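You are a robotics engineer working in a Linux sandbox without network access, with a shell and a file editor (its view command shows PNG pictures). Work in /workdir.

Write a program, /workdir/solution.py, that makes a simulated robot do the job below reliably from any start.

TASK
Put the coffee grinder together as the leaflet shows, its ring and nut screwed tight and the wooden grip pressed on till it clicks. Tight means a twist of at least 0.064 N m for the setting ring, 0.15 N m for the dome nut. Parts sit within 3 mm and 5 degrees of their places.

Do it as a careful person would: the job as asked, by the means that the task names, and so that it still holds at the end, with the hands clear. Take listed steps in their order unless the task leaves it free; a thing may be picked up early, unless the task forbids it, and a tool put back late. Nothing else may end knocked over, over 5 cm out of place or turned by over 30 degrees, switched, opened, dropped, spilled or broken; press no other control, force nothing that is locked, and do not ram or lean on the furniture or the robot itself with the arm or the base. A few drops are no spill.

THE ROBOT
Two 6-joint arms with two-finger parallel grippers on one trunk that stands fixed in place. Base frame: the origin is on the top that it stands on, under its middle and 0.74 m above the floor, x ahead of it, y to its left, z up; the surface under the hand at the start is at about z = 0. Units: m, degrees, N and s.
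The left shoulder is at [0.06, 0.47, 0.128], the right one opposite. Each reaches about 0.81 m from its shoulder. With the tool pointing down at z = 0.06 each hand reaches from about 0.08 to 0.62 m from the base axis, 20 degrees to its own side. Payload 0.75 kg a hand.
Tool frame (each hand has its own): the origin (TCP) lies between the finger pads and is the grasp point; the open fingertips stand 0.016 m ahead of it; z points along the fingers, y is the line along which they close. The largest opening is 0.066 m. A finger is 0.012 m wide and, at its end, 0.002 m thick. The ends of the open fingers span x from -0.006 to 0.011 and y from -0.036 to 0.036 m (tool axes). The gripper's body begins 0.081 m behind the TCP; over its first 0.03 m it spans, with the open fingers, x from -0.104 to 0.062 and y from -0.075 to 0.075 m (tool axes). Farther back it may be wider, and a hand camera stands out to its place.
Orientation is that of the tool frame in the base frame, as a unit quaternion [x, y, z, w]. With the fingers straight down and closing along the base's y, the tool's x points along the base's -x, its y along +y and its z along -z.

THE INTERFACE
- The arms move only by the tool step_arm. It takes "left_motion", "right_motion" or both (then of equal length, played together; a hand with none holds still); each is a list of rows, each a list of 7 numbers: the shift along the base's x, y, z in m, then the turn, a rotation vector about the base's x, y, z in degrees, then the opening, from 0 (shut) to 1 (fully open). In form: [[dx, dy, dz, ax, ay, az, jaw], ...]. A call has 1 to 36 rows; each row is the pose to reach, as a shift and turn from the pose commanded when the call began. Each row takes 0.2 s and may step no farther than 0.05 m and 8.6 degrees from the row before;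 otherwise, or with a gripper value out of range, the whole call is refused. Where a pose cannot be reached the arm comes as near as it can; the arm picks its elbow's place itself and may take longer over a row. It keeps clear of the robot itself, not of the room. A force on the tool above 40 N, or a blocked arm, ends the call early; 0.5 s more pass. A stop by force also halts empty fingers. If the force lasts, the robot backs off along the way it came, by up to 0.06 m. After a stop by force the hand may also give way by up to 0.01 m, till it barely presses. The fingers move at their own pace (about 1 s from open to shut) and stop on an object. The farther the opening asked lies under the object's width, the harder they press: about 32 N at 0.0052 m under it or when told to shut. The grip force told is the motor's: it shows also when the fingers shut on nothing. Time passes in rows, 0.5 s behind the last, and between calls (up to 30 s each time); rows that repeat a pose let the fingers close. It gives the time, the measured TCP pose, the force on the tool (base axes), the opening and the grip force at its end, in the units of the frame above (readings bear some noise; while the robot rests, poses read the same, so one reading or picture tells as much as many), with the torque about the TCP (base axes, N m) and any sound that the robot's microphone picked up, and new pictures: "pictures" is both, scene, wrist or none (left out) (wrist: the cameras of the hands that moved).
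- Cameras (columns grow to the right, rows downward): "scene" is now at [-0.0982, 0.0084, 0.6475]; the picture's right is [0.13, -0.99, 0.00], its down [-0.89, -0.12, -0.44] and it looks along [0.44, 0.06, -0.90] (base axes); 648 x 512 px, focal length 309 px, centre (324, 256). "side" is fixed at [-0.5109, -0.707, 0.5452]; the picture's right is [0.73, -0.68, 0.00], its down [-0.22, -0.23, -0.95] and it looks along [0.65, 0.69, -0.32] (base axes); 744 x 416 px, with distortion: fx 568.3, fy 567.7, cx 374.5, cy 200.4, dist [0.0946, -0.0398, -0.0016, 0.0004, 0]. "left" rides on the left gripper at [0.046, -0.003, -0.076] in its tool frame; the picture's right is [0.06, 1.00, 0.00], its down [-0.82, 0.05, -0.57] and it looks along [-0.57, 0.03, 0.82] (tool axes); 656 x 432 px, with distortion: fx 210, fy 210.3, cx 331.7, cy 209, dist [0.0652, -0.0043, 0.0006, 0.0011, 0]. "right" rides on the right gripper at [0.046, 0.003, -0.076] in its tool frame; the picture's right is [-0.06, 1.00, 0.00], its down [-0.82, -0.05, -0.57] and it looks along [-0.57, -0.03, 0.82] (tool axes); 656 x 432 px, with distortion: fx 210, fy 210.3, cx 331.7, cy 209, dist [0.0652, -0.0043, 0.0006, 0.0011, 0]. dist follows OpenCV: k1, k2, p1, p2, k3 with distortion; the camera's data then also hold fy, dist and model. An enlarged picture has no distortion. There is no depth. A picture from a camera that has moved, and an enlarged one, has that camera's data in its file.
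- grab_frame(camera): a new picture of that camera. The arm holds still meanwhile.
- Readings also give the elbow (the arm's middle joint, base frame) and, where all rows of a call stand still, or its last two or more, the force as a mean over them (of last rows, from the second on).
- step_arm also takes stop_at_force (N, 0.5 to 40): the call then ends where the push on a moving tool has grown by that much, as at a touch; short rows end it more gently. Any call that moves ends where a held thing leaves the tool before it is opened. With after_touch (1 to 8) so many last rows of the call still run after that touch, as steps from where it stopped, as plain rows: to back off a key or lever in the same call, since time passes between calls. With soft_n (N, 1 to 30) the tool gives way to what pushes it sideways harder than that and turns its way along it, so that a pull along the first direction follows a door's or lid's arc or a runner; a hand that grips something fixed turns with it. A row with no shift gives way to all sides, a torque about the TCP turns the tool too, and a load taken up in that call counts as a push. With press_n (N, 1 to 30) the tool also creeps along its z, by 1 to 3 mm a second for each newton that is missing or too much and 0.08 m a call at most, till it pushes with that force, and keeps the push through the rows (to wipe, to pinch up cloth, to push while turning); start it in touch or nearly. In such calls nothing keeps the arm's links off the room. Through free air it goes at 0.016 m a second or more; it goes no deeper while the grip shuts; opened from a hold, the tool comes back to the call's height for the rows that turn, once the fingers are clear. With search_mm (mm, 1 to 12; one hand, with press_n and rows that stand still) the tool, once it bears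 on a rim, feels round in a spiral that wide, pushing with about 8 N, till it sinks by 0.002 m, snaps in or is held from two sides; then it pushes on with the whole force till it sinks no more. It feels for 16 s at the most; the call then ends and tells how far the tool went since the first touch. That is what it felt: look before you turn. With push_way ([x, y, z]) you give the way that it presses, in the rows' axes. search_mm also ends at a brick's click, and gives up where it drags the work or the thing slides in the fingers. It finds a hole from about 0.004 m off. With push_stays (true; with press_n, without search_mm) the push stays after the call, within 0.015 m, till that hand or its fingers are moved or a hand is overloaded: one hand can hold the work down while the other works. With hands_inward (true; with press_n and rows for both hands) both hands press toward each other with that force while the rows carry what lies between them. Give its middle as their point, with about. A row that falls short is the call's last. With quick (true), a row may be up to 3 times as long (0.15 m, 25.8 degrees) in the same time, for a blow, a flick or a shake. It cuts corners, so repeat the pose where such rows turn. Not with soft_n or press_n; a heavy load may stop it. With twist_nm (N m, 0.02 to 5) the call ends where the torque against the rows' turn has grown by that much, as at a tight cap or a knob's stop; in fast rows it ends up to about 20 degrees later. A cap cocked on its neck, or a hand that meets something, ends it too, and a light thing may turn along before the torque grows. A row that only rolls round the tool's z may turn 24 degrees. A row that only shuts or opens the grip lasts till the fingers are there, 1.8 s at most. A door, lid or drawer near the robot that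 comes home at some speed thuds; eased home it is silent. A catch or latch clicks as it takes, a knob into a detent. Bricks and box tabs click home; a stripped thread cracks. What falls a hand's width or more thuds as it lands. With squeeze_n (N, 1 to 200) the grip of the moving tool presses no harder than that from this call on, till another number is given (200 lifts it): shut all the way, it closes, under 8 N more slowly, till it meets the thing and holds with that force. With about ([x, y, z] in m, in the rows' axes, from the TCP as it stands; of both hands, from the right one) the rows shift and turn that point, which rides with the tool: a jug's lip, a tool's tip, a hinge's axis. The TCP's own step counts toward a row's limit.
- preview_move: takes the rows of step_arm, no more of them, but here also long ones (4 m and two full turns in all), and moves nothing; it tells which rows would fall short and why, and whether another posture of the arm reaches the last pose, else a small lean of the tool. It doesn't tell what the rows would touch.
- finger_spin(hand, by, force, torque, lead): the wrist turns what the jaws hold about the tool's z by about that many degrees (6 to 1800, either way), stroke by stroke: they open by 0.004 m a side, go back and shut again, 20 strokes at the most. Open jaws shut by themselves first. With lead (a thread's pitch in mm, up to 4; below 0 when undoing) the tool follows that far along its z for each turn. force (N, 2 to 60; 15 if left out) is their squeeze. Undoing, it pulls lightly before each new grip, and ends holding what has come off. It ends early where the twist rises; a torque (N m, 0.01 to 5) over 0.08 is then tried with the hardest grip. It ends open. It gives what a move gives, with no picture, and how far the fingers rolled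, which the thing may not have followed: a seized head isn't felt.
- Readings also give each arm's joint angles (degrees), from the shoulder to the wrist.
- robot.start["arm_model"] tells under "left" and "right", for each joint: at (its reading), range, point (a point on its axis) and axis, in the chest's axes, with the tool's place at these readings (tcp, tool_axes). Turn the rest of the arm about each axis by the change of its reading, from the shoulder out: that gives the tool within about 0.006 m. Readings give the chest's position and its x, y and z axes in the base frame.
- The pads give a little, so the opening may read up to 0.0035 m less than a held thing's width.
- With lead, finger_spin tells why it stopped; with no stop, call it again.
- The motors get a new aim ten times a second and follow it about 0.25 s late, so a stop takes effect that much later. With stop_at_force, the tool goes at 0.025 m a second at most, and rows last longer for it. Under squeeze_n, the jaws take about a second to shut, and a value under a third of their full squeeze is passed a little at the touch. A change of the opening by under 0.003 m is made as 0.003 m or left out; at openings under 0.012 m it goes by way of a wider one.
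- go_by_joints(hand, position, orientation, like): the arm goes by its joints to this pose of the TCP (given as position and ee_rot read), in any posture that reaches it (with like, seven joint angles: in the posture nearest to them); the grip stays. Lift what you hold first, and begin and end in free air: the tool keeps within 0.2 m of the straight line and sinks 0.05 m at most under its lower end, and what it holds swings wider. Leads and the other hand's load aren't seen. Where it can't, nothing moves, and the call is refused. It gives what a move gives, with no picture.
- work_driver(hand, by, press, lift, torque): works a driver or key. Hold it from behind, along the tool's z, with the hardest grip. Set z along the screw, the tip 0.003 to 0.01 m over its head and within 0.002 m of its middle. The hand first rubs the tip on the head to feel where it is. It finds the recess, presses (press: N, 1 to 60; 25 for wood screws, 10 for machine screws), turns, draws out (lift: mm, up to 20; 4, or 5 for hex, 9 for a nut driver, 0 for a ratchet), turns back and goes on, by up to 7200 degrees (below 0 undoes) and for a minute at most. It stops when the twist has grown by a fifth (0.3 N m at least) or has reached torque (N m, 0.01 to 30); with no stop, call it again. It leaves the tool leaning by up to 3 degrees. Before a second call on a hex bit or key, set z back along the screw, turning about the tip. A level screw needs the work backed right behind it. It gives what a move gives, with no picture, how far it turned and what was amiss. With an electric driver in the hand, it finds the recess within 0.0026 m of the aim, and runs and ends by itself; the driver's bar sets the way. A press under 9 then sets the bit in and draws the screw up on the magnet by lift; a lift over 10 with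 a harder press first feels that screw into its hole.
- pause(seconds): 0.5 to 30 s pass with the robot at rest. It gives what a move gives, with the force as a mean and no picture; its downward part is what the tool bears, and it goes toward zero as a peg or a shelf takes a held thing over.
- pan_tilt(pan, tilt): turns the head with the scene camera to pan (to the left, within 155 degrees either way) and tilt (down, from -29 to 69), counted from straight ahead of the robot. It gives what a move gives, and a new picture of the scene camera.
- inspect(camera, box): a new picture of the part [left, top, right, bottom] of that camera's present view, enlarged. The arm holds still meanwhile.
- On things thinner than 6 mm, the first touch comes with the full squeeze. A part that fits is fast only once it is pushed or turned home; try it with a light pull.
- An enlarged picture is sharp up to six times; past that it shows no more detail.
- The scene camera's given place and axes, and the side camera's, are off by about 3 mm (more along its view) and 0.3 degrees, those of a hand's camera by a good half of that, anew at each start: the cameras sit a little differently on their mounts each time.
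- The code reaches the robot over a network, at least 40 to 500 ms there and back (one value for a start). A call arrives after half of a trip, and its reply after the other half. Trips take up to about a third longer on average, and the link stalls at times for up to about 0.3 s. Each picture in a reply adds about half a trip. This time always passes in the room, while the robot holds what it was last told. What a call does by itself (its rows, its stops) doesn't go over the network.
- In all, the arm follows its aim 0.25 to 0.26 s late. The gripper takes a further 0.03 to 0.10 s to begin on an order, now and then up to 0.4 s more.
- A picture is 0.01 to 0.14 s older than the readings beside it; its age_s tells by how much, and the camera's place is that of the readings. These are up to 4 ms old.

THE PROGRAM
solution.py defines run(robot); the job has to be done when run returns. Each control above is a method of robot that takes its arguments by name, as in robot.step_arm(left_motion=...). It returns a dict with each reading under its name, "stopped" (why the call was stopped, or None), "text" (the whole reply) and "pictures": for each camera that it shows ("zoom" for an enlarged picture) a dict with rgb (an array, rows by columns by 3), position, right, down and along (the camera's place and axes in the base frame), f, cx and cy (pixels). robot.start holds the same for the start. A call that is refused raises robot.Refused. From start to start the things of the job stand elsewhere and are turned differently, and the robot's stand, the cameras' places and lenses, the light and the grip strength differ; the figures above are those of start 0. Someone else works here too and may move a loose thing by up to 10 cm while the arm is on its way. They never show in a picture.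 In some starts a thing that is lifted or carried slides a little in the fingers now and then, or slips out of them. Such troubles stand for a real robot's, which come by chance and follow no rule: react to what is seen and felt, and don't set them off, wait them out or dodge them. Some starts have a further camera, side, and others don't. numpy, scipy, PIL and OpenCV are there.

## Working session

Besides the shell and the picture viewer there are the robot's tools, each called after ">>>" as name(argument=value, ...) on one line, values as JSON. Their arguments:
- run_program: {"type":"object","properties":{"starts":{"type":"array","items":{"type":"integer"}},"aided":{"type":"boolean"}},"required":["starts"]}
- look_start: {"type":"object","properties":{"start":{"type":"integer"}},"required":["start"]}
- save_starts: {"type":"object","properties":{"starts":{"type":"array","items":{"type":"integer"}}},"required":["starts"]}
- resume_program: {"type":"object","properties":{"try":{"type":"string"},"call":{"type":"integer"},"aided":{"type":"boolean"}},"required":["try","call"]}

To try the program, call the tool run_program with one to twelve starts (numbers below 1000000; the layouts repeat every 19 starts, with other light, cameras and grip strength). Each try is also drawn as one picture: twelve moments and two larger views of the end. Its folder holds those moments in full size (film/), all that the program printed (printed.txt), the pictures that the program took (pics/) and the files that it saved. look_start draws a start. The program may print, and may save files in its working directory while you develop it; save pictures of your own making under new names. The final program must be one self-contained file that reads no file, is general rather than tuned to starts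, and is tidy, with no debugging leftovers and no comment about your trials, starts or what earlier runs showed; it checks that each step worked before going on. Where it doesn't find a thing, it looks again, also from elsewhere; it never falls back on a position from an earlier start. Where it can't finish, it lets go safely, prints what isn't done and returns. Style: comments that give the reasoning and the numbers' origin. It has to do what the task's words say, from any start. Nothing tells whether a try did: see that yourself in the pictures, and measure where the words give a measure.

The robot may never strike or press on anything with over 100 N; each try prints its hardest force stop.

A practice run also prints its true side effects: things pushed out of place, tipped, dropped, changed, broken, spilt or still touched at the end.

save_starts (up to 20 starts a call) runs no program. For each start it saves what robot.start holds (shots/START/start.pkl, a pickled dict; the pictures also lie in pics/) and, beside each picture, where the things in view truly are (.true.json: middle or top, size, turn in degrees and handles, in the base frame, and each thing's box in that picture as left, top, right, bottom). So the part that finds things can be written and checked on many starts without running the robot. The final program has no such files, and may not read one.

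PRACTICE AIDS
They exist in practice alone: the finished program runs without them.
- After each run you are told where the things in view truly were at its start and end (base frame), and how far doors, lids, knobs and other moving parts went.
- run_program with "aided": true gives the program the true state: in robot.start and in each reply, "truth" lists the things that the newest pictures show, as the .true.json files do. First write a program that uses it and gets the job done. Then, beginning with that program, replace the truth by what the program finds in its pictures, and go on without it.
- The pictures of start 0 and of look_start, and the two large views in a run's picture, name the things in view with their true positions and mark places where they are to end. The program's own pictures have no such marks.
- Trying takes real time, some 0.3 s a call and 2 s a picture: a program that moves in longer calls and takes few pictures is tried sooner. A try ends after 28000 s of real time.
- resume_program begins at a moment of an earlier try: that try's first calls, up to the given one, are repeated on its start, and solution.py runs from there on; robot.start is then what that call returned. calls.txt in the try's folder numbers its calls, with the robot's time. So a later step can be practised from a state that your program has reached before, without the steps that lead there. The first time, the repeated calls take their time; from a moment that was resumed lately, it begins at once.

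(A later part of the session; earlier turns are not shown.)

```bash
cd /workdir/dev; wc -l src/*.py; ls; cat src/10_geo.py src/20_vis.py
```

```text
    99 src/10_geo.py
   272 src/20_vis.py
   143 src/30_parts.py
    74 src/40_belief.py
   298 src/50_arm.py
   241 src/60_cell.py
   315 src/70_hands.py
   349 src/75_find.py
   124 src/78_room.py
   469 src/80_steps.py
    74 src/90_run.py
  2458 total
a1.py
a4.py
a5.py
a6.py
a7.py
all.py
an3.py
build.py
col.py
d1.txt
d2.txt
d3.py
d4.py
d5.py
d6.py
data.py
dry.py
e1.py
e2.py
e3.py
e4.py
e5.py
e6.py
ed.py
ffit.py
ft.py
geo.py
hooks.py
kin1.py
kin2.pkl
kin2.py
kin3.py
lay.py
lg.sh
lq.sh
mos.py
nfit.py
parts0.py
sfit.py
sh.py
src
src_old_1
src_old_2
src_old_3
src_old_4
t1.py
v1.py
v2.py
vis.py
x1.py
x2.py
x3.py
x4.py
xl2.py
xl4.py
xlib.py
y1.py
y2.py
y3.py
y4.py
import collections
import contextlib
import copy
import functools
import itertools

import numpy as np
import cv2
from scipy.spatial.transform import Rotation

rad, deg, norm = np.radians, np.degrees, np.linalg.norm
MM = 0.001
UP = np.array([0.0, 0.0, 1.0])


# ---------------------------------------------------------------------------------------------
# Poses, as 4 x 4 matrices
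# ---------------------------------------------------------------------------------------------

def rot(vector):
    return cv2.Rodrigues(np.asarray(vector, float))[0]


def rotvec(matrix):
    sine = np.array([matrix[2, 1] - matrix[1, 2], matrix[0, 2] - matrix[2, 0], matrix[1, 0] - matrix[0, 1]]) / 2
    if np.trace(matrix[:3, :3]) > 2.999:  # the filter asks for very many tiny turns
        return sine
    return Rotation.from_matrix(matrix[:3, :3]).as_rotvec()


def pose(position=(0, 0, 0), axes=None):
    out = np.eye(4)
    out[:3, 3] = position
    if axes is not None:
        out[:3, :3] = axes
    return out


def rx(angle):
    c, s = np.cos(angle), np.sin(angle)
    return np.array([[1, 0, 0], [0, c, -s], [0, s, c]])


def ry(angle):
    c, s = np.cos(angle), np.sin(angle)
    return np.array([[c, 0, s], [0, 1, 0], [-s, 0, c]])


def rz(angle):
    c, s = np.cos(angle), np.sin(angle)
    return np.array([[c, -s, 0], [s, c, 0], [0, 0, 1]])


def inv(frame):
    return pose(-frame[:3, :3].T @ frame[:3, 3], frame[:3, :3].T)


def apply(frame, points):
    return np.asarray(points, float) @ frame[:3, :3].T + frame[:3, 3]


def shifted(frame, shift):
    return pose(frame[:3, 3] + shift, frame[:3, :3])


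def nudged(frame, step, about=None):
    """The frame after a shift step[:3] and a turn step[3:] about a point (its origin if none is given)."""
    about = frame[:3, 3] if about is None else about
    turn = rot(step[3:])
    return pose(turn @ (frame[:3, 3] - about) + about + step[:3], turn @ frame[:3, :3])


def gap(start, end):
    """The step that takes one frame to another, in the form that nudged() takes."""
    return np.r_[end[:3, 3] - start[:3, 3], rotvec(end[:3, :3] @ start[:3, :3].T)]


def wrap(angle, period=2 * np.pi):
    return (angle + period / 2) % period - period / 2


def unit(vector):
    return np.asarray(vector, float) / (norm(vector, axis=-1, keepdims=True) + 1e-12)


def bearing(vector):
    return np.arctan2(vector[1], vector[0])


def yaw_of(frame):
    return bearing(frame[:3, 0])


def lean_of(frame):
    return np.arccos(np.clip(frame[2, 2], -1, 1))


def is_upright(frame):
    return lean_of(frame) < rad(30)
# ---------------------------------------------------------------------------------------------
# Shapes. Each solid is a stack of closed contours (mm) with equally many corners.
# ---------------------------------------------------------------------------------------------

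def circle(radius, z, n=40):
    # The corners stand a little proud, so that the polygon's mean radius is the true one.
    angle = np.arange(n) * 2 * np.pi / n
    radius = radius * (1 + (np.pi / n) ** 2 / 3)
    return np.column_stack([radius * np.cos(angle), radius * np.sin(angle), np.full(n, z)])


def lathe(profile, at=(0, 0, 0), n=40, axes=np.eye(3)):
    """A turned solid; the profile of (radius, z) runs outward, up and back in."""
    return np.array([circle(r, z, n) for r, z in profile]) @ axes.T + at


def level(outline, z):
    return np.column_stack([outline, np.full(len(outline), z)])


def slab(x0, x1, y0, y1, z0, z1, bevel=0.0):
    def outline(inset):
        return np.array([(x0 + inset, y0 + inset), (x1 - inset, y0 + inset), (x1 - inset, y1 - inset), (x0 + inset, y1 - inset)])
    middle = np.tile([(x0 + x1) / 2, (y0 + y1) / 2], (4, 1))
    sides = [(0, z0), (0, z1 - bevel), (bevel, z1)] if bevel else [(0, z0), (0, z1)]
    return np.array([level(middle, z0)] + [level(outline(i), z) for i, z in sides] + [level(middle, z1)])


def onto_square(outline, half):
    """For each corner of an outline the point of a square on the same ray from the middle."""
    return outline * half / np.abs(outline).max(axis=1, keepdims=True)


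class Shape:
    """A mesh that knows which of its edges show in a picture."""

    def __init__(self, *solids):
        corners, quads, edges, sides = [], [], [], []
        v0 = f0 = 0
        for solid in solids:
            m, n = solid.shape[:2]
            v = v0 + np.arange(m * n).reshape(m, n)
            f = f0 + np.arange((m - 1) * n).reshape(m - 1, n)
            w = np.roll(v, -1, axis=1)
            corners.append(solid.reshape(-1, 3) * MM)
            quads.append(np.stack([v[:-1], w[:-1], w[1:], v[1:]], -1).reshape(-1, 4))
            around = np.r_[f[-1:], f, f[:1]] if np.allclose(solid[0], solid[-1]) else np.r_[f[:1], f, f[-1:]]
            edges += [np.stack([v[:-1], v[1:]], -1).reshape(-1, 2), np.stack([v[:-1], w[:-1]], -1).reshape(-1, 2)]
            sides += [np.stack([f, np.roll(f, 1, axis=1)], -1).reshape(-1, 2), np.stack([around[:-2], around[1:-1]], -1).reshape(-1, 2)]
            v0, f0 = v0 + m * n, f0 + (m - 1) * n
        self.corners, quads = np.concatenate(corners), np.concatenate(quads)
        edges, sides = np.concatenate(edges), np.concatenate(sides)
        q = self.corners[quads]
        across = np.cross(q[:, 2] - q[:, 0], q[:, 3] - q[:, 1])
        self.normals = unit(across * 1e6)
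        self.offsets = np.sum(self.normals * q.mean(axis=1), axis=1)
        keep = (norm(np.diff(self.corners[edges], axis=1)[:, 0], axis=1) > 1e-6) & (norm(across, axis=1)[sides] > 1e-12).all(axis=1)
        bend = np.sum(self.normals[sides[:, 0]] * self.normals[sides[:, 1]], axis=1)
        keep &= bend < 0.9999
        self.edges, self.sides, self.sharp = edges[keep], sides[keep], bend[keep] < np.cos(rad(38))
        triangles = np.r_[quads[:, [0, 1, 2]], quads[:, [0, 2, 3]]]
        t = self.corners[triangles]
        self.triangles = triangles[norm(np.cross(t[:, 1] - t[:, 0], t[:, 2] - t[:, 0]), axis=1) > 1e-12]
        low, high = self.corners.min(axis=0), self.corners.max(axis=0)
        self.middle, self.size = (low + high) / 2, high - low
        self.reach = norm(self.corners - self.middle, axis=1).max()

    def outline(self, eye, spacing):
        """Points on the creases and silhouettes that face the eye, and the edges' directions."""
        front = (self.normals @ eye > self.offsets)[self.sides]
        rim = front[:, 0] != front[:, 1]
        use = np.flatnonzero(rim | (front[:, 0] & self.sharp))
        a, b = self.corners[self.edges[use, 0]], self.corners[self.edges[use, 1]]
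        length = norm(b - a, axis=1) * norm(np.cross(unit(b - a), unit(a - eye)), axis=1)
        end = np.cumsum(length)
        at = np.arange(spacing / 2, end[-1], spacing)
        k = np.searchsorted(end, at)
        share = 1 - (end[k] - at) / length[k]
        outward = unit(self.normals[self.sides[use[k]]].sum(axis=1))
        return a[k] + share[:, None] * (b - a)[k], unit(b - a)[k], outward

    def hides(self, eye, points):
        """Which points lie behind the shape, seen from the eye (all in the shape's frame)."""
        hidden = np.zeros(len(points), bool)
        rays, to_middle = points - eye, self.middle - eye
        near = np.flatnonzero(norm(np.cross(unit(rays), to_middle), axis=1) < self.reach)
        if not len(near):
            return hidden
        a, b, c = (self.corners - eye)[self.triangles].transpose(1, 0, 2)
        planes = np.array([np.cross(a, b), np.cross(b, c), np.cross(c, a)])
        volume = np.sum(planes[0] * c, axis=1)
        planes = (planes[:, volume < 0] / volume[volume < 0, None]).astype(np.float32)
        for chunk in np.array_split(near, 1 + len(near) // 200):
            # The ray as a mix of the corners' rays: no weight below zero means that it passes
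            # through the triangle, and a sum above one that it ends behind it.
            u, v, w = rays[chunk].astype(np.float32) @ planes.transpose(0, 2, 1)
            hidden[chunk] = ((np.minimum(np.minimum(u, v), w) >= 0) & (u + v + w > 1.0005)).any(axis=1)
        return hidden


class Picture:
    """A picture without distortion, its lens, and the camera's pose as the robot gives it."""

    def __init__(self, data):
        self.rgb = np.ascontiguousarray(data['rgb'])
        self.f = np.array([data['f'], data.get('fy', data['f'])], float)
        self.centre = np.array([data['cx'], data['cy']], float) - PIXEL_ORIGIN
        if 'dist' in data:
            lens = np.array([[self.f[0], 0, self.centre[0]], [0, self.f[1], self.centre[1]], [0, 0, 1]])
            self.rgb = cv2.undistort(self.rgb, lens, np.array(data['dist'], float))
        axes = np.column_stack([data['right'], data['down'], data['along']])
        self.pose = pose(data['position'], Rotation.from_matrix(axes).as_matrix())
        self.size = np.array(self.rgb.shape[1::-1])
        self._slopes, self._shrunk, self._maps = {}, {}, None

    def pixels(self, points):
        """Where points given in the camera's frame show."""
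        return points[..., :2] / np.maximum(points[..., 2:], 1e-4) * self.f + self.centre

    def inside(self, pixels, margin=0):
        return ((pixels >= margin) & (pixels <= self.size - 1 - margin)).all(axis=-1)

    def slopes(self, blur):
        """The colours' change per pixel along x and y. The root lifts dark edges to match bright ones."""
        if blur not in self._slopes:
            tone = cv2.GaussianBlur(np.sqrt(self.rgb.astype(np.float32) + 12), (0, 0), blur)
            self._slopes[blur] = [cv2.Scharr(tone, cv2.CV_32F, *axis) * (blur / 32) for axis in ((1, 0), (0, 1))]
        return self._slopes[blur]

    def edge_strength(self, pixels, normals, blur):
        """How sharply the colour changes across given lines at given pixels, less any change along them."""
        grid = pixels.astype(np.float32)
        gx, gy = (cv2.remap(g, grid[..., 0], grid[..., 1], cv2.INTER_LINEAR) for g in self.slopes(blur))
        nx, ny = normals[:, None, :1].astype(np.float32), normals[:, None, 1:].astype(np.float32)
        return np.maximum(norm(gx * nx + gy * ny, axis=-1) - 1.5 * norm(gy * nx - gx * ny, axis=-1), 0)

    def shrunk(self, by):
        if by not in self._shrunk:
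            small = self._shrunk[by] = copy.copy(self)
            small.size, small.f, small.centre = self.size // by, self.f / by, (self.centre + 0.5) / by - 0.5
            small.rgb = cv2.resize(self.rgb[:small.size[1] * by, :small.size[0] * by], tuple(small.size), interpolation=cv2.INTER_AREA)
            small._slopes, small._shrunk, small._maps = {}, {}, None
        return self._shrunk[by]

    def edge_maps(self):
        """For eight directions, where an edge runs that way, spread by a pixel. The mean of the
        surroundings is taken off, so that print and wood grain don't fit everything."""
        if self._maps is None:
            gx, gy = self.slopes(0.8)
            xx, xy, yy = (np.sum(a * b, axis=2) for a, b in ((gx, gx), (gx, gy), (gy, gy)))
            self._maps = []
            for angle in np.arange(8) * np.pi / 8:
                c, s = np.cos(angle), np.sin(angle)
                across = np.maximum(c * c * xx + 2 * c * s * xy + s * s * yy, 0)
                strength = np.maximum(np.sqrt(across) - 1.3 * np.sqrt(np.maximum(xx + yy - across, 0)), 0)
                clear = strength / (strength + 2 * EDGE_FLOOR)
                clear = cv2.GaussianBlur(cv2.dilate(clear, np.ones((3, 3))), (0, 0), 0.6) + clear
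                self._maps.append((clear - 0.7 * cv2.blur(clear, (15, 15))).astype(np.float32))
            self._maps = np.array(self._maps)
        return self._maps


PIXEL_ORIGIN = 0.5


class Outline:
    """The points of a shape's edges that a camera can see. All poses are in the camera's frame."""

    def __init__(self, picture, shape, frame, others=(), step=4.0, most=500):
        self.picture = picture
        eye = inv(frame)[:3, 3]
        spacing = step * norm(shape.middle - eye) / picture.f[0]
        points, along, outward = shape.outline(eye, spacing)
        seen = apply(frame, points)
        keep = np.flatnonzero(picture.inside(picture.pixels(seen), 3) & (seen[:, 2] > 0.01))
        keep = keep[::1 + len(keep) // (2 * most)]
        lifted = points + 0.12 * MM * outward
        keep = keep[~shape.hides(eye, lifted[keep])]
        self.whole = len(keep)
        for other, other_frame in others:
            back = inv(other_frame)
            keep = keep[~other.hides(back[:3, 3], apply(back @ frame, lifted[keep]))]
        self.points, self.along = points[keep], along[keep]

    def project(self, frame):
        """The points in the camera's frame, their pixels and the edges' normals in the picture."""
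        seen = apply(frame, self.points)
        pixels = self.picture.pixels(seen)
        tangent = unit(self.picture.pixels(seen + 1e-4 * self.along @ frame[:3, :3].T) - pixels)
        return seen, pixels, tangent[:, ::-1] * [-1, 1]

    def match(self, frame, radius, blur):
        """For each point the likeliest edge across it: how far off it lies, its weight, and how
        that distance changes as the point moves."""
        seen, pixels, normals = self.project(frame)
        offsets = np.linspace(-radius, radius, 2 * int(np.ceil(radius / max(0.5, blur / 2))) + 1)
        strength = self.picture.edge_strength(pixels[:, None] + offsets[:, None] * normals[:, None], normals, blur)
        before, here, after = strength[:, :-2], strength[:, 1:-1], strength[:, 2:]
        clear = here ** 2 / (here ** 2 + EDGE_FLOOR ** 2)
        merit = ((here > before) & (here >= after)) * clear * here ** 0.3 * np.exp(-2.5 * (offsets[1:-1] / radius) ** 2)
        rows, best = np.arange(len(pixels)), merit.argmax(axis=1)
        b, h, a = before[rows, best], here[rows, best], after[rows, best]
        distance = offsets[best + 1] + (offsets[1] - offsets[0]) * np.clip((a - b) / (2 * (2 * h - a - b) + 1e-9), -0.5, 0.5)
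        weight = clear[rows, best] * (merit[rows, best] > 0)
        flat = normals * self.picture.f / seen[:, 2:]
        gain = np.column_stack([flat, -np.sum(flat * seen[:, :2], axis=1) / seen[:, 2]])
        return seen, distance, weight, gain


EDGE_FLOOR = 0.12
SHAPE_ERROR = 0.2 * MM


def spread(shift, turn, axes=np.eye(3)):
    """A pose's covariance from its standard deviations (mm, degrees) along the given axes."""
    both = np.kron(np.eye(2), axes[:3, :3])
    return both @ np.diag(np.r_[np.ones(3) * shift * MM, np.ones(3) * rad(turn)] ** 2) @ both.T


def search(picture, shape, frames, radius, others=(), count=3):
    """Slides the outlines of the shape at the given poses over the picture, by up to the radius (m).
    Gives the best places as (score, pose)."""
    found = []
    for frame in frames:
        middle = apply(frame, shape.middle)
        scale = picture.f[0] / middle[2]
        small = picture.shrunk(int(max(1, min(scale * shape.reach / 22, scale * 1.5 * MM))))
        outline = Outline(small, shape, frame, others, step=1.5, most=120)
        if len(outline.points) < 12:
            continue
        _, pixels, normals = outline.project(frame)
        r = int(radius * small.f[0] / middle[2]) + 1
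        maps = np.pad(small.edge_maps(), ((0, 0), (r, r), (r, r)))
        bins = np.round(np.arctan2(normals[:, 1], normals[:, 0]) / (np.pi / 8)).astype(int) % 8
        score = np.zeros((2 * r + 1, 2 * r + 1), np.float32)
        for k, (u, v) in zip(bins, np.round(pixels).astype(int)):
            score += maps[k, v:v + 2 * r + 1, u:u + 2 * r + 1]
        rows, columns = np.nonzero(score == cv2.dilate(score, np.ones((5, 5))))
        for k in np.argsort(-score[rows, columns])[:count]:
            ray = middle / middle[2] + np.r_[(columns[k] - r, rows[k] - r) / small.f, 0]
            found.append((score[rows[k], columns[k]] / len(bins), shifted(frame, unit(ray) * norm(middle) - middle)))
    return sorted(found, key=lambda item: -item[0])[:count]


def refine(pictures, shape, frame, expected, doubt, others=(), slack=2 * MM):
    """Draws the shape's outline onto the edges in pictures taken from one place, from as far as the
    slack (m), while the expected pose pulls on it as its covariance says.
    Gives the pose, the share of the outline that lies on an edge, and what the pictures add to the
    inverse covariance."""
    prior = np.linalg.inv(doubt)
    scales = [p.f[0] / apply(frame, shape.middle)[2] for p in pictures]
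    while True:
        last = slack * max(scales) <= 2.5
        outlines = [Outline(p, shape, frame, others) for p in pictures]
        outlines = [(o, max(slack * scale, 2.5)) for o, scale in zip(outlines, scales) if len(o.points) > 8]
        if not outlines:
            return frame, 0.0, np.zeros((6, 6))
        for _ in range(3):
            told, pull, on_edge = np.zeros((6, 6)), np.zeros(6), []
            for outline, radius in outlines:
                seen, distance, weight, gain = outline.match(frame, radius, 0.8 if radius < 5 else 1.5 if radius < 12 else 3.0)
                slope = np.hstack([gain, np.cross(seen - frame[:3, 3], gain)])
                on_edge.append(weight * (np.abs(distance) < 1.5))
                # Neighbouring points err together, so a whole outline counts as some 40 readings.
                noise = (0.25 * radius) ** 2 + (SHAPE_ERROR * max(scales)) ** 2
                weight = weight / (1 + (distance / (0.3 * radius)) ** 2) / noise * min(1, 40 / len(weight))
                told += slope.T @ (weight[:, None] * slope)
                pull += slope.T @ (weight * distance)
            frame = nudged(frame, np.linalg.solve(told + prior, pull + prior @ gap(frame, expected)))
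        if last:
            return frame, np.concatenate(on_edge).mean(), told
        slack /= 2
```

```bash
cd /workdir/dev; cat src/30_parts.py src/40_belief.py src/60_cell.py
```

```text
# ---------------------------------------------------------------------------------------------
# The parts. Sizes (mm) are measured from pictures; each part's origin is the middle of its foot.
# ---------------------------------------------------------------------------------------------

def body_solids():
    notch = np.arcsin(5 / 24)
    angles = np.r_[np.linspace(notch, np.pi / 4, 5), np.linspace(np.pi / 4, 3 * np.pi / 4, 13)[1:-1],
                   np.linspace(3 * np.pi / 4, np.pi - notch, 5)]
    half = np.r_[[(31, -5), (31, 5)], 24 * np.column_stack([np.cos(angles), np.sin(angles)])]
    pocket = np.r_[half, -half]
    edge = onto_square(pocket, 56)
    top = np.array([level(onto_square(pocket, 40), 75), level(edge, 75), level(edge, 88.8), level(pocket, 88.8),
                    level(pocket, 75), level(pocket * 0, 75)])
    rounded = np.array([(rz(k * np.pi / 2) @ ((57, 57, 0) + rz(angle) @ (3, 0, 0)))[:2] for k in range(4) for angle in rad([0, 30, 60, 90])])
    plate = np.array([level(rounded * half / 60, z) for half, z in
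                      ((0, 0), (57, 0), (58.5, 0.4), (59.6, 1.5), (60, 3), (60, 9), (59.6, 10.5), (58.5, 11.6), (57, 12), (0, 12))])
    pin = [(0, 88.8), (3, 88.8), (3, 95), (1.7, 98), (0, 98)]
    return [plate, top, slab(-48, -28.1, -48, 48, 12, 47.8), slab(28.1, 48, -48, 48, 12, 47.8), slab(-29, 29, 40, 47.9, 11, 49),
            slab(-48, 48, -48, 48, 47.8, 74.5), slab(-25, 25, -48.3, -47, 53.5, 69), lathe([(12, 75), (12, 75.2), (6.2, 75.2), (6.2, 75)], n=24),
            lathe(pin, (0, 40.1, 0), 12), lathe(pin, (0, -40.1, 0), 12)]


def drawer_solids():
    def wall(side, end):
        return np.array([(-26.85 + side, -29.6 + end), (26.85 - side, -29.6 + end), (26.85 - side, 56.6 - end), (-26.85 + side, 56.6 - end)])
    outer, inner = wall(0, 0), wall(3.3, 4.2)
    box = np.array([level(outer * 0, 0.4), level(outer, 0.4), level(outer, 33.8), level(inner, 33.8), level(inner, 3.2), level(inner * 0, 3.2)])
    knob = lathe([(0, 36.2), (3.8, 36.2), (3.8, 44.2), (8.6, 47.2), (8.6, 54.5), (5.6, 56.5), (0, 56.5)], (0, 0, 21.8), 20, rx(np.pi / 2))
    return [box, slab(-29.5, 29.5, -36.2, -29.6, 0, 40.4), knob]


def burr_solids():
    return [lathe([(16.9, 0), (22, 0), (23, 1), (23, 23), (22, 24), (16.9, 24), (16.9, 0)]),
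            slab(22, 29.4, -3.7, 3.7, 0.2, 8.3), slab(-29.4, -22, -3.7, 3.7, 0.2, 8.3)]


def shaft_solids():
    return [lathe([(0, 0), (4.5, 0), (4.5, 20), (14.85, 20), (14.85, 21.5), (8.5, 42), (4.95, 42), (4.95, 114.3), (3.95, 115.3), (0, 115.3)], n=24),
            slab(-3.4, 3.4, -3.4, 3.4, 115.3, 124), lathe([(0, 124), (2.95, 124), (2.95, 133), (1.95, 134), (0, 134)], n=20)]


def hopper_solids():
    eyelet = [(3.6, 0), (8, 0), (8, 2.6), (3.6, 2.6), (3.6, 0)]
    return [lathe([(24.1, 0), (28, 0), (28, 11), (37, 21.4), (46.9, 44), (46.9, 46), (45.1, 46), (35, 21.4), (24, 11), (24.1, 10), (24.1, 0)], n=48),
            lathe([(5.4, 32), (10.8, 32), (10.8, 52), (7.1, 52), (7.1, 60), (5.4, 60), (5.4, 32)], n=28),
            slab(9, 43.4, -4.8, 4.8, 38.6, 44.8), slab(-43.4, -9, -4.8, 4.8, 38.6, 44.8),
            lathe(eyelet, (0, 40, 0), 20), lathe(eyelet, (0, -40, 0), 20), slab(-5, 5, 26, 35, 0, 2.6), slab(-5, 5, -35, -26, 0, 2.6)]


def tube(inner, outer, height):
    return lathe([(inner, 0), (outer, 0), (outer, height), (inner, height), (inner, 0)], n=32)


def crank_solids():
    hub = circle(12, 0, 32)[:, :2]
    hole = onto_square(hub, 3.9)
    return [np.array([level(hole, 0), level(hub, 0), level(hub, 8), level(hole, 8), level(hole, 0)]), slab(10, 76, -5.5, 5.5, 0.3, 7.8),
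            lathe([(0, 0), (10.8, 0), (10.8, 7.9), (0, 7.9)], (85, 0, 0), 32),
            lathe([(0, 7.9), (3.4, 7.9), (3.4, 23.3), (2.4, 24.8), (0, 24.8)], (85, 0, 0), 16)]


def board_solids():
    return [slab(-54.8, 54.8, -109.7, 109.7, 0, 8), lathe([(0, 8), (14.7, 8), (14.7, 28), (0, 28)], (25, 80, 0), 24),
            lathe([(0, 8), (4.3, 8), (4.3, 20), (0, 20)], (-30, 80, 0), 16), slab(10, 40, -7, 1, 8, 16), slab(10, 40, -84, -76, 8, 16)]


ALL_ROUND = np.arange(0, 360, 15)


def post(radius, z0, z1, x=0, y=0):
    """Obstacles are upright blocks with rounded corners: middle, half size and the corners' radius."""
    return np.array([x, y, (z0 + z1) / 2, radius, radius, (z1 - z0) / 2, radius]) * MM


def block(x0, x1, y0, y1, z0, z1):
    return np.array([(x0 + x1) / 2, (y0 + y1) / 2, (z0 + z1) / 2, (x1 - x0) / 2, (y1 - y0) / 2, (z1 - z0) / 2, 0]) * MM


class Part:
    """A thing's look and bulk, and how it is held: the point that comes between the fingertips, its
    width there, and the ways that the hand may face (degrees from the part's x; any, if none are given).
    Its seat is the height of its foot over the body's when it has been put on. After a fall it may rest at
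    one of its tilts, which follow from its shape; foot is the height, width and facings to take it upside down."""

    def __init__(self, name, solids, blocks, hold=(0, 0, 0), width=0, facings=None, repeats=0, seat=0, tilts=(), foot=None):
        self.name, self.shape, self.blocks = name, Shape(*solids), np.array(blocks)
        self.hold, self.width, self.seat = np.array(hold) * MM, width * MM, seat * MM
        self.facings = rad(ALL_ROUND if facings is None else facings)
        self.repeats = repeats  # how often it looks the same in one turn; 0 for a round part
        self.yaws = np.linspace(0, 2 * np.pi, repeats or 24, endpoint=False)
        corners = np.unique(np.round(self.shape.corners / (4 * MM)), axis=0, return_index=True)[1]
        self.hull = self.shape.corners[corners[::1 + len(corners) // 120]]
        self.height = self.shape.size[2]
        self.tilts, self.foot = rad([0, *tilts]), foot and (foot[0] * MM, foot[1] * MM, rad(foot[2]))
        self.stances = [(rx if self.shape.size[0] > self.shape.size[1] + MM else ry)(tilt) for tilt in self.tilts]

    def width_at(self, grasp):
        return self.foot[1] if self.foot and grasp[2, 2] > 0 else self.width

    def __repr__(self):
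        return self.name


BODY = Part('grinder body', body_solids(), [block(-60, 60, -60, 60, 0, 12), block(-56, 56, -56, 56, 0, 89), post(3, 89, 98, y=40), post(3, 89, 98, y=-40)],
            (0, 40, 80), 32, (0, 180), repeats=1)
DRAWER = Part('grounds drawer', drawer_solids(), [block(-27, 27, -30, 57, 0, 34), block(-30, 30, -36, -30, 0, 41), block(-9, 9, -57, -36, 13, 31)],
              (0, -2, 28), 53.7, (90, -90), repeats=1, seat=12)
BURR = Part('ring burr', burr_solids(), [post(23, 0, 24), block(-29.5, 29.5, -4, 4, 0, 8.5)], (0, 0, 17.5), 46,
            np.r_[-60:61:15, 120:241:15], repeats=2, seat=75, tilts=(90, 180), foot=(14, 46, (60, -60, 120, -120)))
SHAFT = Part('burr shaft', shaft_solids(), [post(5, 0, 134), post(15, 20, 42)], (0, 0, 100), 10, repeats=4, seat=54, tilts=(96,))
SPRING = Part('spring', [tube(6.4, 7.8, 23.5)], [post(8, 0, 24)], (0, 0, 12), 16, seat=98, tilts=(90,))
HOPPER = Part('copper hopper', hopper_solids(), [post(47, 0, 46), post(11, 32, 52), post(7, 52, 60)], (0, 0, 40), 21.6, (0, 180),
              repeats=2, seat=88.8, tilts=(67, 161), foot=(4.5, 56, (45, -45, 135, -135)))
RING = Part('setting ring', [lathe([(7.5, 0), (15.5, 0), (15.5, 10.2), (12.9, 10.2), (12.9, 13), (5.95, 13), (5.95, 10.5), (7.5, 10), (7.5, 0)], n=32)],
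            [post(15.5, 0, 10), post(13, 10, 13)], (0, 0, 3.5), 31, seat=143.5, tilts=(90, 180), foot=(5, 31, ALL_ROUND))
WASHER = Part('star washer', [tube(5.96, 11.3, 4)] + [slab(11, 14.1, -1.66, 1.66, 0, 4) @ rz(k * np.pi / 4).T for k in range(8)],
              [post(14.2, 0, 4)], (0, 0, 0.5), 27, np.arange(8) * 45 + 22.5, repeats=8, seat=152.2)
SPACER = Part('spacer', [lathe([(6.3, 0), (8.95, 0), (8.95, 12.5), (8.55, 12.9), (6.3, 12.9), (5.5, 12.1), (5.5, 0.8), (6.3, 0)], n=32)],
              [post(9, 0, 13)], (0, 0, 4.5), 18, seat=156.2, tilts=(90,))
CRANK = Part('crank', crank_solids(), [post(12, 0, 8), block(0, 85, -5.5, 5.5, 0, 8), post(11, 0, 8, x=85), post(3.5, 8, 25, x=85)],
             (40, 0, 3), 11, (0, 180), repeats=1, seat=169.3, tilts=(90, -90, 116, -116))
NUT = Part('dome nut', [lathe([(0, 0), (12.75, 0), (12.75, 11.5), (10.9, 11.5), (9.6, 15.9), (5, 18), (0, 19)], n=32)],
           [post(13, 0, 19)], (0, 0, 4), 25.5, seat=183.7, tilts=(90, 125, 155, 175), foot=(7, 25.5, ALL_ROUND))
GRIP = Part('wooden grip', [lathe([(0, 0), (8.95, 0), (8.2, 10.8), (12.8, 15.8), (14.9, 18.9), (15.15, 27.1), (14.4, 28.8), (8, 35), (0, 36)], n=32)],
            [post(9, 0, 12), post(15.5, 12, 36)], (0, 0, 20), 30.2, seat=177.3, tilts=(73, 88, 135, 177), foot=(25, 30.2, ALL_ROUND))
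BOARD = Part('parts board', board_solids(), [block(-55, 55, -110, 110, 0, 8), post(15, 8, 29, 25, 80), post(4.5, 8, 24, -30, 80), post(8, 8, 18, -30, 20),
                                             post(4.5, 8, 28, -30, 20), block(10, 40, -7, 1, 8, 16), block(10, 40, -84, -76, 8, 16)], repeats=1)
PARTS = [BODY, DRAWER, BURR, SHAFT, SPRING, HOPPER, RING, WASHER, SPACER, CRANK, NUT, GRIP]


def finger_section(z, opening):
    """A finger's cross section (mm, tool frame). It is a wedge, and its inner face falls back behind the tip."""
    back = 16 - z
    inner, outer = opening / MM / 2 + 0.1 * back, opening / MM / 2 + min(0.62 + 0.48 * back, 34)
    x0, x1 = -1.5 - 0.36 * back, 8.6 + 0.19 * back + 0.5 * max(back - 60, 0)
    return np.array([(x0, inner, z), (x1, inner, z), (x1, outer, z), (x0, outer, z)])


@functools.cache
def fingers(opening, length=90):
    sections = [finger_section(16 - back, opening) for back in sorted({length, min(length, 60), 0}, reverse=True)]
    solid = np.array(sections + [np.tile(sections[-1].mean(axis=0), (4, 1))])
    return Shape(solid, (solid * [1, -1, 1])[:, ::-1])
# ---------------------------------------------------------------------------------------------
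# What is known, and how well
# ---------------------------------------------------------------------------------------------

class Noting(dict):
    """Values that note which of them are read."""

    def __init__(self, values):
        super().__init__(values)
        self.read = set()

    def __getitem__(self, key):
        self.read.add(key)
        return super().__getitem__(key)


class Belief:
    """An extended Kalman filter over named poses and six-vectors. The parts, the cameras' mounts and
    the arms' errors are all in it, so each picture of a part also calibrates the arm that took it."""

    def __init__(self):
        self.values, self.slots, self.cov = {}, {}, np.zeros((0, 0))

    def put(self, key, value, cov):
        if key not in self.slots:
            self.slots[key] = slice(len(self.cov), len(self.cov) + 6)
            self.cov = np.pad(self.cov, (0, 6))
        slot = self.slots[key]
        self.values[key] = value
        self.cov[slot, :] = self.cov[:, slot] = 0
        self.cov[slot, slot] = cov

    def loosen(self, key, cov, pivot=(0, 0, 0)):
        """Adds doubt to a pose; its turns are about a point of the thing itself."""
        lever = np.eye(6)
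        lever[:3, 3:] = np.cross(np.eye(3), self.values[key][:3, :3] @ pivot)
        self.cov[self.slots[key], self.slots[key]] += lever @ cov @ lever.T

    @staticmethod
    def moved(value, step):
        return nudged(value, step) if value.ndim == 2 else value + step

    def linear(self, function):
        """The pose that the function makes of the values, and how it changes with them."""
        values = Noting(self.values)
        frame, slope = function(values), np.zeros((6, len(self.cov)))
        for key in values.read:
            steps = [function({**self.values, key: self.moved(self.values[key], step)}) for step in np.eye(6) * 1e-4]
            slope[:, self.slots[key]] = np.transpose([gap(frame, step) for step in steps]) / 1e-4
        return frame, slope

    def expect(self, function):
        frame, slope = self.linear(function)
        return frame, slope @ self.cov @ slope.T

    def derive(self, key, function):
        """Replaces a pose by a function of the values, as when a part changes hands."""
        frame, slope = self.linear(function)
        slot, shared = self.slots[key], slope @ self.cov
        self.values[key] = frame
        self.cov[slot, :], self.cov[:, slot] = shared, shared.T
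        self.cov[slot, slot] = shared @ slope.T

    def learn(self, function, seen, told, pull=np.zeros(6), slop=np.zeros((6, 6))):
        """Takes in that the function's pose is near the one seen, with the inverse covariance told.
        The pull is the likelihood's gradient there, and the slop what the function leaves out."""
        before, change = self.values, np.zeros(len(self.cov))
        for _ in range(3):
            frame, slope = self.linear(function)
            gain = self.cov @ slope.T @ np.linalg.inv(np.eye(6) + told @ (slope @ self.cov @ slope.T + slop))
            change = gain @ (told @ (gap(frame, seen) + slope @ change) + pull)
            self.values = {key: self.moved(value, change[self.slots[key]]) for key, value in before.items()}
        self.cov = self.cov - gain @ told @ slope @ self.cov
        self.cov = (self.cov + self.cov.T) / 2
# ---------------------------------------------------------------------------------------------
# The table, and looking at it
# ---------------------------------------------------------------------------------------------

# The robot's own bulk: the head's mast, which leans back, and the foot of each arm.
ROBOT_BLOCKS = np.array([post(54, 0, 35), post(40, 35, 80), post(26, 80, 200, x=-15), post(28, 200, 330, x=-45)]
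                        + [b for y in (470, -470) for b in (post(100, 0, 20, 60, y), post(72, 20, 175, 60, y), block(-140, 0, y - 55, y + 55, 0, 75))])
TABLE = 'table'


def block_distance(points, blocks):
    """From points to the nearest of the blocks; negative inside."""
    beyond = np.abs(points[..., None, :] - blocks[:, :3]) - blocks[:, 3:6]
    flat = beyond[..., :2] + blocks[:, 6:]
    flat = norm(np.maximum(flat, 0), axis=-1) + np.minimum(flat.max(axis=-1), 0) - blocks[:, 6]
    return (np.hypot(np.maximum(flat, 0), np.maximum(beyond[..., 2], 0)) + np.minimum(np.maximum(flat, beyond[..., 2]), 0)).min(axis=-1)


class Cell:
    """The robot with what it knows of its table."""

    def __init__(self, robot):
        self.robot, self.readings, self.belief = robot, robot.start, Belief()
        self.belief.put('scene camera', np.eye(4), spread([2, 2, 4], 0.3))
        self.lenses = {name: {key: value for key, value in data.items() if key != 'rgb'} | {'size': np.array(data['rgb'].shape[1::-1])}
                       for name, data in robot.start['pictures'].items()}
        self.head = Picture(robot.start['pictures']['scene']).pose
        self.left, self.right = self.arms = Arm(self, 'left'), Arm(self, 'right')
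        self.carriers = {}  # for each part that has been found: the arm or part that its pose is counted from, or None
        self.lost = {*PARTS, BOARD}
        self.upset = {}  # for each part that went astray, and so may have fallen over: its last pose
        self.clutter = np.zeros((0, 7))
        self.failed = []  # grasps that went wrong, as (part, arm, the tool's axes on the part)
        self.snaps, self.fresh = 0, True

    def call(self, name, **arguments):
        reply = getattr(self.robot, name)(**arguments)
        self.snaps += 'snap' in reply['text']
        self.fresh = 'left_position' in reply
        if self.fresh:
            self.readings = reply
        return reply

    # Where things are

    def frame_of(self, thing, values=None, joints=None):
        """The pose of a part, of an arm's tool or, for None, of the room."""
        values = self.belief.values if values is None else values
        if thing is None:
            return np.eye(4)
        if thing in self.arms:
            return thing.tool((joints or {}).get(thing), values)
        return self.frame_of(self.carriers[thing], values, joints) @ values[thing]

    def note(self, part, frame, doubt):
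        self.carriers[part] = None
        self.lost.discard(part)
        self.belief.put(part, frame, 0)
        self.belief.loosen(part, doubt, part.shape.middle)

    def lose(self, part):
        self.hand_over(part, None, spread(3, 3))
        self.lost.add(part)
        self.upset[part] = self.frame_of(part)

    def things(self):
        return [part for part, carrier in self.carriers.items() if part not in self.lost and carrier not in self.lost]

    def mounted(self):
        return [part for part in PARTS if self.carriers.get(part) is BODY]

    def hand_over(self, part, carrier, doubt):
        """From now on the part rides with the carrier. The doubt, in the room's axes, is what the change adds."""
        joints = {arm: arm.joints() for arm in self.arms}
        self.belief.derive(part, lambda values: inv(self.frame_of(carrier, values, joints)) @ self.frame_of(part, values, joints))
        self.carriers[part] = carrier
        both = np.kron(np.eye(2), self.frame_of(carrier)[:3, :3])
        self.belief.loosen(part, both.T @ doubt @ both, part.hold)
        for arm in self.arms:
            arm.load = next((held for held, by in self.carriers.items() if by is arm), None)

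    def presume(self, part, frame, shift, turn):
        """Takes in that the part is near a pose on its carrier, within so many mm (where it is held) and degrees."""
        self.belief.learn(lambda values: values[part] @ pose(part.hold), frame @ pose(part.hold), np.linalg.inv(spread(shift, turn)))

    @contextlib.contextmanager
    def supposing(self, part, frame):
        """For planning as if a loose part stood elsewhere."""
        real = self.belief.values
        self.belief.values = {**real, part: frame}
        try:
            yield
        finally:
            self.belief.values = real

    def distance(self, balls, without):
        """For each set of balls the least distance to the table, the things on it and the robot."""
        points, radii = balls[..., :3], balls[..., 3]
        low, high = points.min(axis=(0, 1)) - 0.08, points.max(axis=(0, 1)) + 0.08
        near = np.all((self.clutter[:, :3] + self.clutter[:, 3:6] > low) & (self.clutter[:, :3] - self.clutter[:, 3:6] < high), axis=1)
        least = block_distance(points, np.r_[ROBOT_BLOCKS, self.clutter[near]])
        if TABLE not in without:
            least = np.minimum(least, points[..., 2])
        for part in self.things():
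            frame, carrier = self.frame_of(part), self.carriers[part]
            middle = apply(frame, part.shape.middle)
            if part not in without and not (carrier in self.arms and carrier in without) and norm(middle - np.clip(middle, low, high)) < part.shape.reach:
                least = np.minimum(least, block_distance(apply(inv(frame), points), part.blocks))
        for other in self.arms:
            if other not in without:
                theirs = other.balls(other.joints(), other.width())
                theirs = theirs[np.all((theirs[:, :3] > low) & (theirs[:, :3] < high), axis=1)][::-1][:120]
                if len(theirs):
                    least = np.minimum(least, (norm(points[..., None, :] - theirs[:, :3], axis=-1) - theirs[:, 3]).min(axis=-1))
        return (least - radii).min(axis=-1)

    # Looking

    def eye(self, arm, picture=None):
        """A camera's true pose as a function of the belief's values: the head's, or that on an arm."""
        if arm is None:
            given = picture.pose if picture else self.head
            return lambda values: given @ values['scene camera']
        q = self.joints_at(arm, picture)[arm]
        return lambda values: arm.tool(q, values) @ values[arm.name + ' camera']

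    def joints_at(self, arm, picture):
        """Both arms' joints when a picture was taken. A hand's camera tells its arm's pose more finely than the readings do."""
        joints = {each: each.joints() for each in self.arms}
        if arm and picture:
            joints[arm] = arm.solve(nudged(picture.pose @ inv(arm.mount), np.median(arm.picture_offsets, axis=0)))
        return joints

    def picture(self, arm, points=None, margin=0.0):
        """A picture, enlarged to the given points of the room if there are any. None if they are out of view."""
        name = arm.name if arm else 'scene'
        fresh = self.fresh
        if points is None:
            data = self.call('grab_frame', camera=name)['pictures'][name]
        else:
            lens, seen = self.lenses[name], apply(inv(self.eye(arm)(self.belief.values)), points)
            if seen[:, 2].min() < 0.01:
                return None
            flat = seen[:, :2] / seen[:, 2:]
            flat = flat * (1 + lens.get('dist', [0])[0] * np.sum(flat ** 2, axis=1, keepdims=True))
            pixels = flat * lens['f'] + (lens['cx'], lens['cy'])
            spare = margin * lens['f'] / seen[:, 2].mean() + 2
            low, high = np.maximum(pixels.min(axis=0) - spare, 0), np.minimum(pixels.max(axis=0) + spare, lens['size'])
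            if np.any(high - low < 6):
                return None
            half = lens['size'] / 2 * max(1 / 6, np.max((high - low) / lens['size']))
            middle = np.clip((low + high) / 2, half, lens['size'] - half)
            data = self.call('inspect', camera=name, box=np.round(np.r_[middle - half, middle + half]).astype(int).tolist())['pictures']['zoom']
        picture = Picture(data)
        if arm and fresh:
            arm.picture_offsets.append(gap(picture.pose @ inv(arm.mount), arm.reading()))
        return picture

    def in_front(self, part, eye, joints):
        """What may hide the part, with its pose in the camera's frame."""
        back, others = inv(eye), []
        things = [(other.shape, self.frame_of(other, None, joints)) for other in self.things() if other is not part]
        things += [(fingers(round(arm.width(), 4)), self.frame_of(arm, None, joints)) for arm in self.arms]
        middle = apply(back @ self.frame_of(part, None, joints), part.shape.middle)
        for shape, frame in things:
            theirs = apply(back @ frame, shape.middle)
            along = np.clip(theirs @ unit(middle), 0, norm(middle) + part.shape.reach)
            if norm(theirs - along * unit(middle)) < shape.reach + part.shape.reach * along / norm(middle):
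                others.append((shape, back @ frame))
        return others

    def fit(self, arm, picture, part, least=0.45):
        """Fits a part in a picture, as far from its expected pose as the doubt allows. Gives the share of
        its outline that was found and the fitted pose, and learns from the fit if the share is at least as given."""
        eye, joints = self.eye(arm, picture), self.joints_at(arm, picture)

        def view(values):
            return inv(eye(values)) @ self.frame_of(part, values, joints)

        expected, doubt = self.belief.expect(view)
        if picture.f[0] / norm(apply(expected, part.shape.middle)) > 7 / MM:  # finer than the shapes are known
            picture = picture.shrunk(2)
        slop = spread(0.03, 0.03) if self.carriers[part] is arm else spread(0.2, 0.1)
        doubt = doubt + slop
        others = self.in_front(part, eye(self.belief.values), joints)
        ray, axis = unit(expected[:3, 3]), expected[:3, 2]
        depth = np.sqrt(ray @ doubt[:3, :3] @ ray)
        aside = np.sqrt(max(np.trace(doubt[:3, :3]) - depth ** 2, 0) / 2)
        turn = np.sqrt(axis @ doubt[3:, 3:] @ axis)
        tilt = np.sqrt(max(np.trace(doubt[3:, 3:]) - turn ** 2, 0) / 2)
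        slack = np.clip(3 * (aside + max(tilt, turn * bool(part.repeats)) * part.shape.reach), 0.7 * MM, 1.2 * MM + 0.05 * part.shape.reach)
        starts = [expected]
        if aside > 0.4 * MM:
            depths = steps_within(2.5 * depth, 0.05 * norm(expected[:3, 3]))
            turns = steps_within(min(2.5 * turn, np.pi / part.repeats), min(rad(12), 3 * MM / norm(part.shape.size[:2] / 2))) if part.repeats else [0]
            guesses = [shifted(expected @ pose(axes=rz(angle)), ray * further) for further in depths for angle in turns]
            starts += [frame for _, frame in search(picture, part.shape, guesses, 3.5 * aside + MM, others)]
        fits = []
        for start in starts:
            frame, score, told = refine([picture], part.shape, start, expected, doubt, others, slack)
            step = gap(expected, frame)
            surprise = step @ np.linalg.solve(doubt, step)
            fits.append((score - max(surprise - 12, 0) / 100, frame, told, np.linalg.solve(doubt, step), surprise))
        score, frame, told, pull, surprise = max(fits, key=lambda item: item[0])
        self.last_fit = (arm, picture, part, frame, expected, others, score, surprise, aside)
        if score >= least:
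            self.belief.learn(view, frame, told, pull, slop)
        return score, eye(self.belief.values) @ frame

    def look(self, arm, part, least=0.45):
        """Takes an enlarged picture of a part and fits it there. Tells whether it was seen."""
        _, doubt = self.belief.expect(lambda values: inv(self.eye(arm)(values)) @ self.frame_of(part, values))
        picture = self.picture(arm, apply(self.frame_of(part), part.hull), 3 * np.sqrt(np.linalg.eigvalsh(doubt[:3, :3])[-1]) + 3 * MM)
        return picture is not None and self.fit(arm, picture, part, least)[0] >= least

    def in_sight(self, arm, picture, part):
        """How many points of a part's outline a picture should show, and what share of the outline that is."""
        eye = self.eye(arm, picture)(self.belief.values)
        outline = Outline(picture, part.shape, inv(eye) @ self.frame_of(part), self.in_front(part, eye, None), most=10 ** 6)
        return len(outline.points), len(outline.points) / max(outline.whole, 1)

    def learn_mount(self, arm):
        """The fingers show where a hand's camera sits."""
        shape = fingers(arm.width(), 45)
        picture = self.picture(arm, apply(arm.tool(), shape.corners[shape.corners[:, 2] > 0]), 0.012)

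        def view(values):
            return inv(values[arm.name + ' camera'])

        expected, doubt = self.belief.expect(view)
        starts = [expected] + [frame for _, frame in search(picture, shape, [expected], 6 * MM)]
        frame, score, told = max((refine([picture], shape, start, expected, doubt, slack=3 * MM) for start in starts), key=lambda fit: fit[1])
        self.last_fit = (arm, picture, Part('fingers', [slab(0, 1, 0, 1, 0, 1)], []), frame, expected, (), score, 0, 0)
        self.last_fit[2].shape = shape
        if score > 0.5:
            self.belief.learn(view, frame, told, np.linalg.solve(doubt, gap(expected, frame)), spread(0.2, 0.05))


def steps_within(limit, step):
    count = int(limit / step + 0.5)
    return np.arange(-count, count + 1) * step
```

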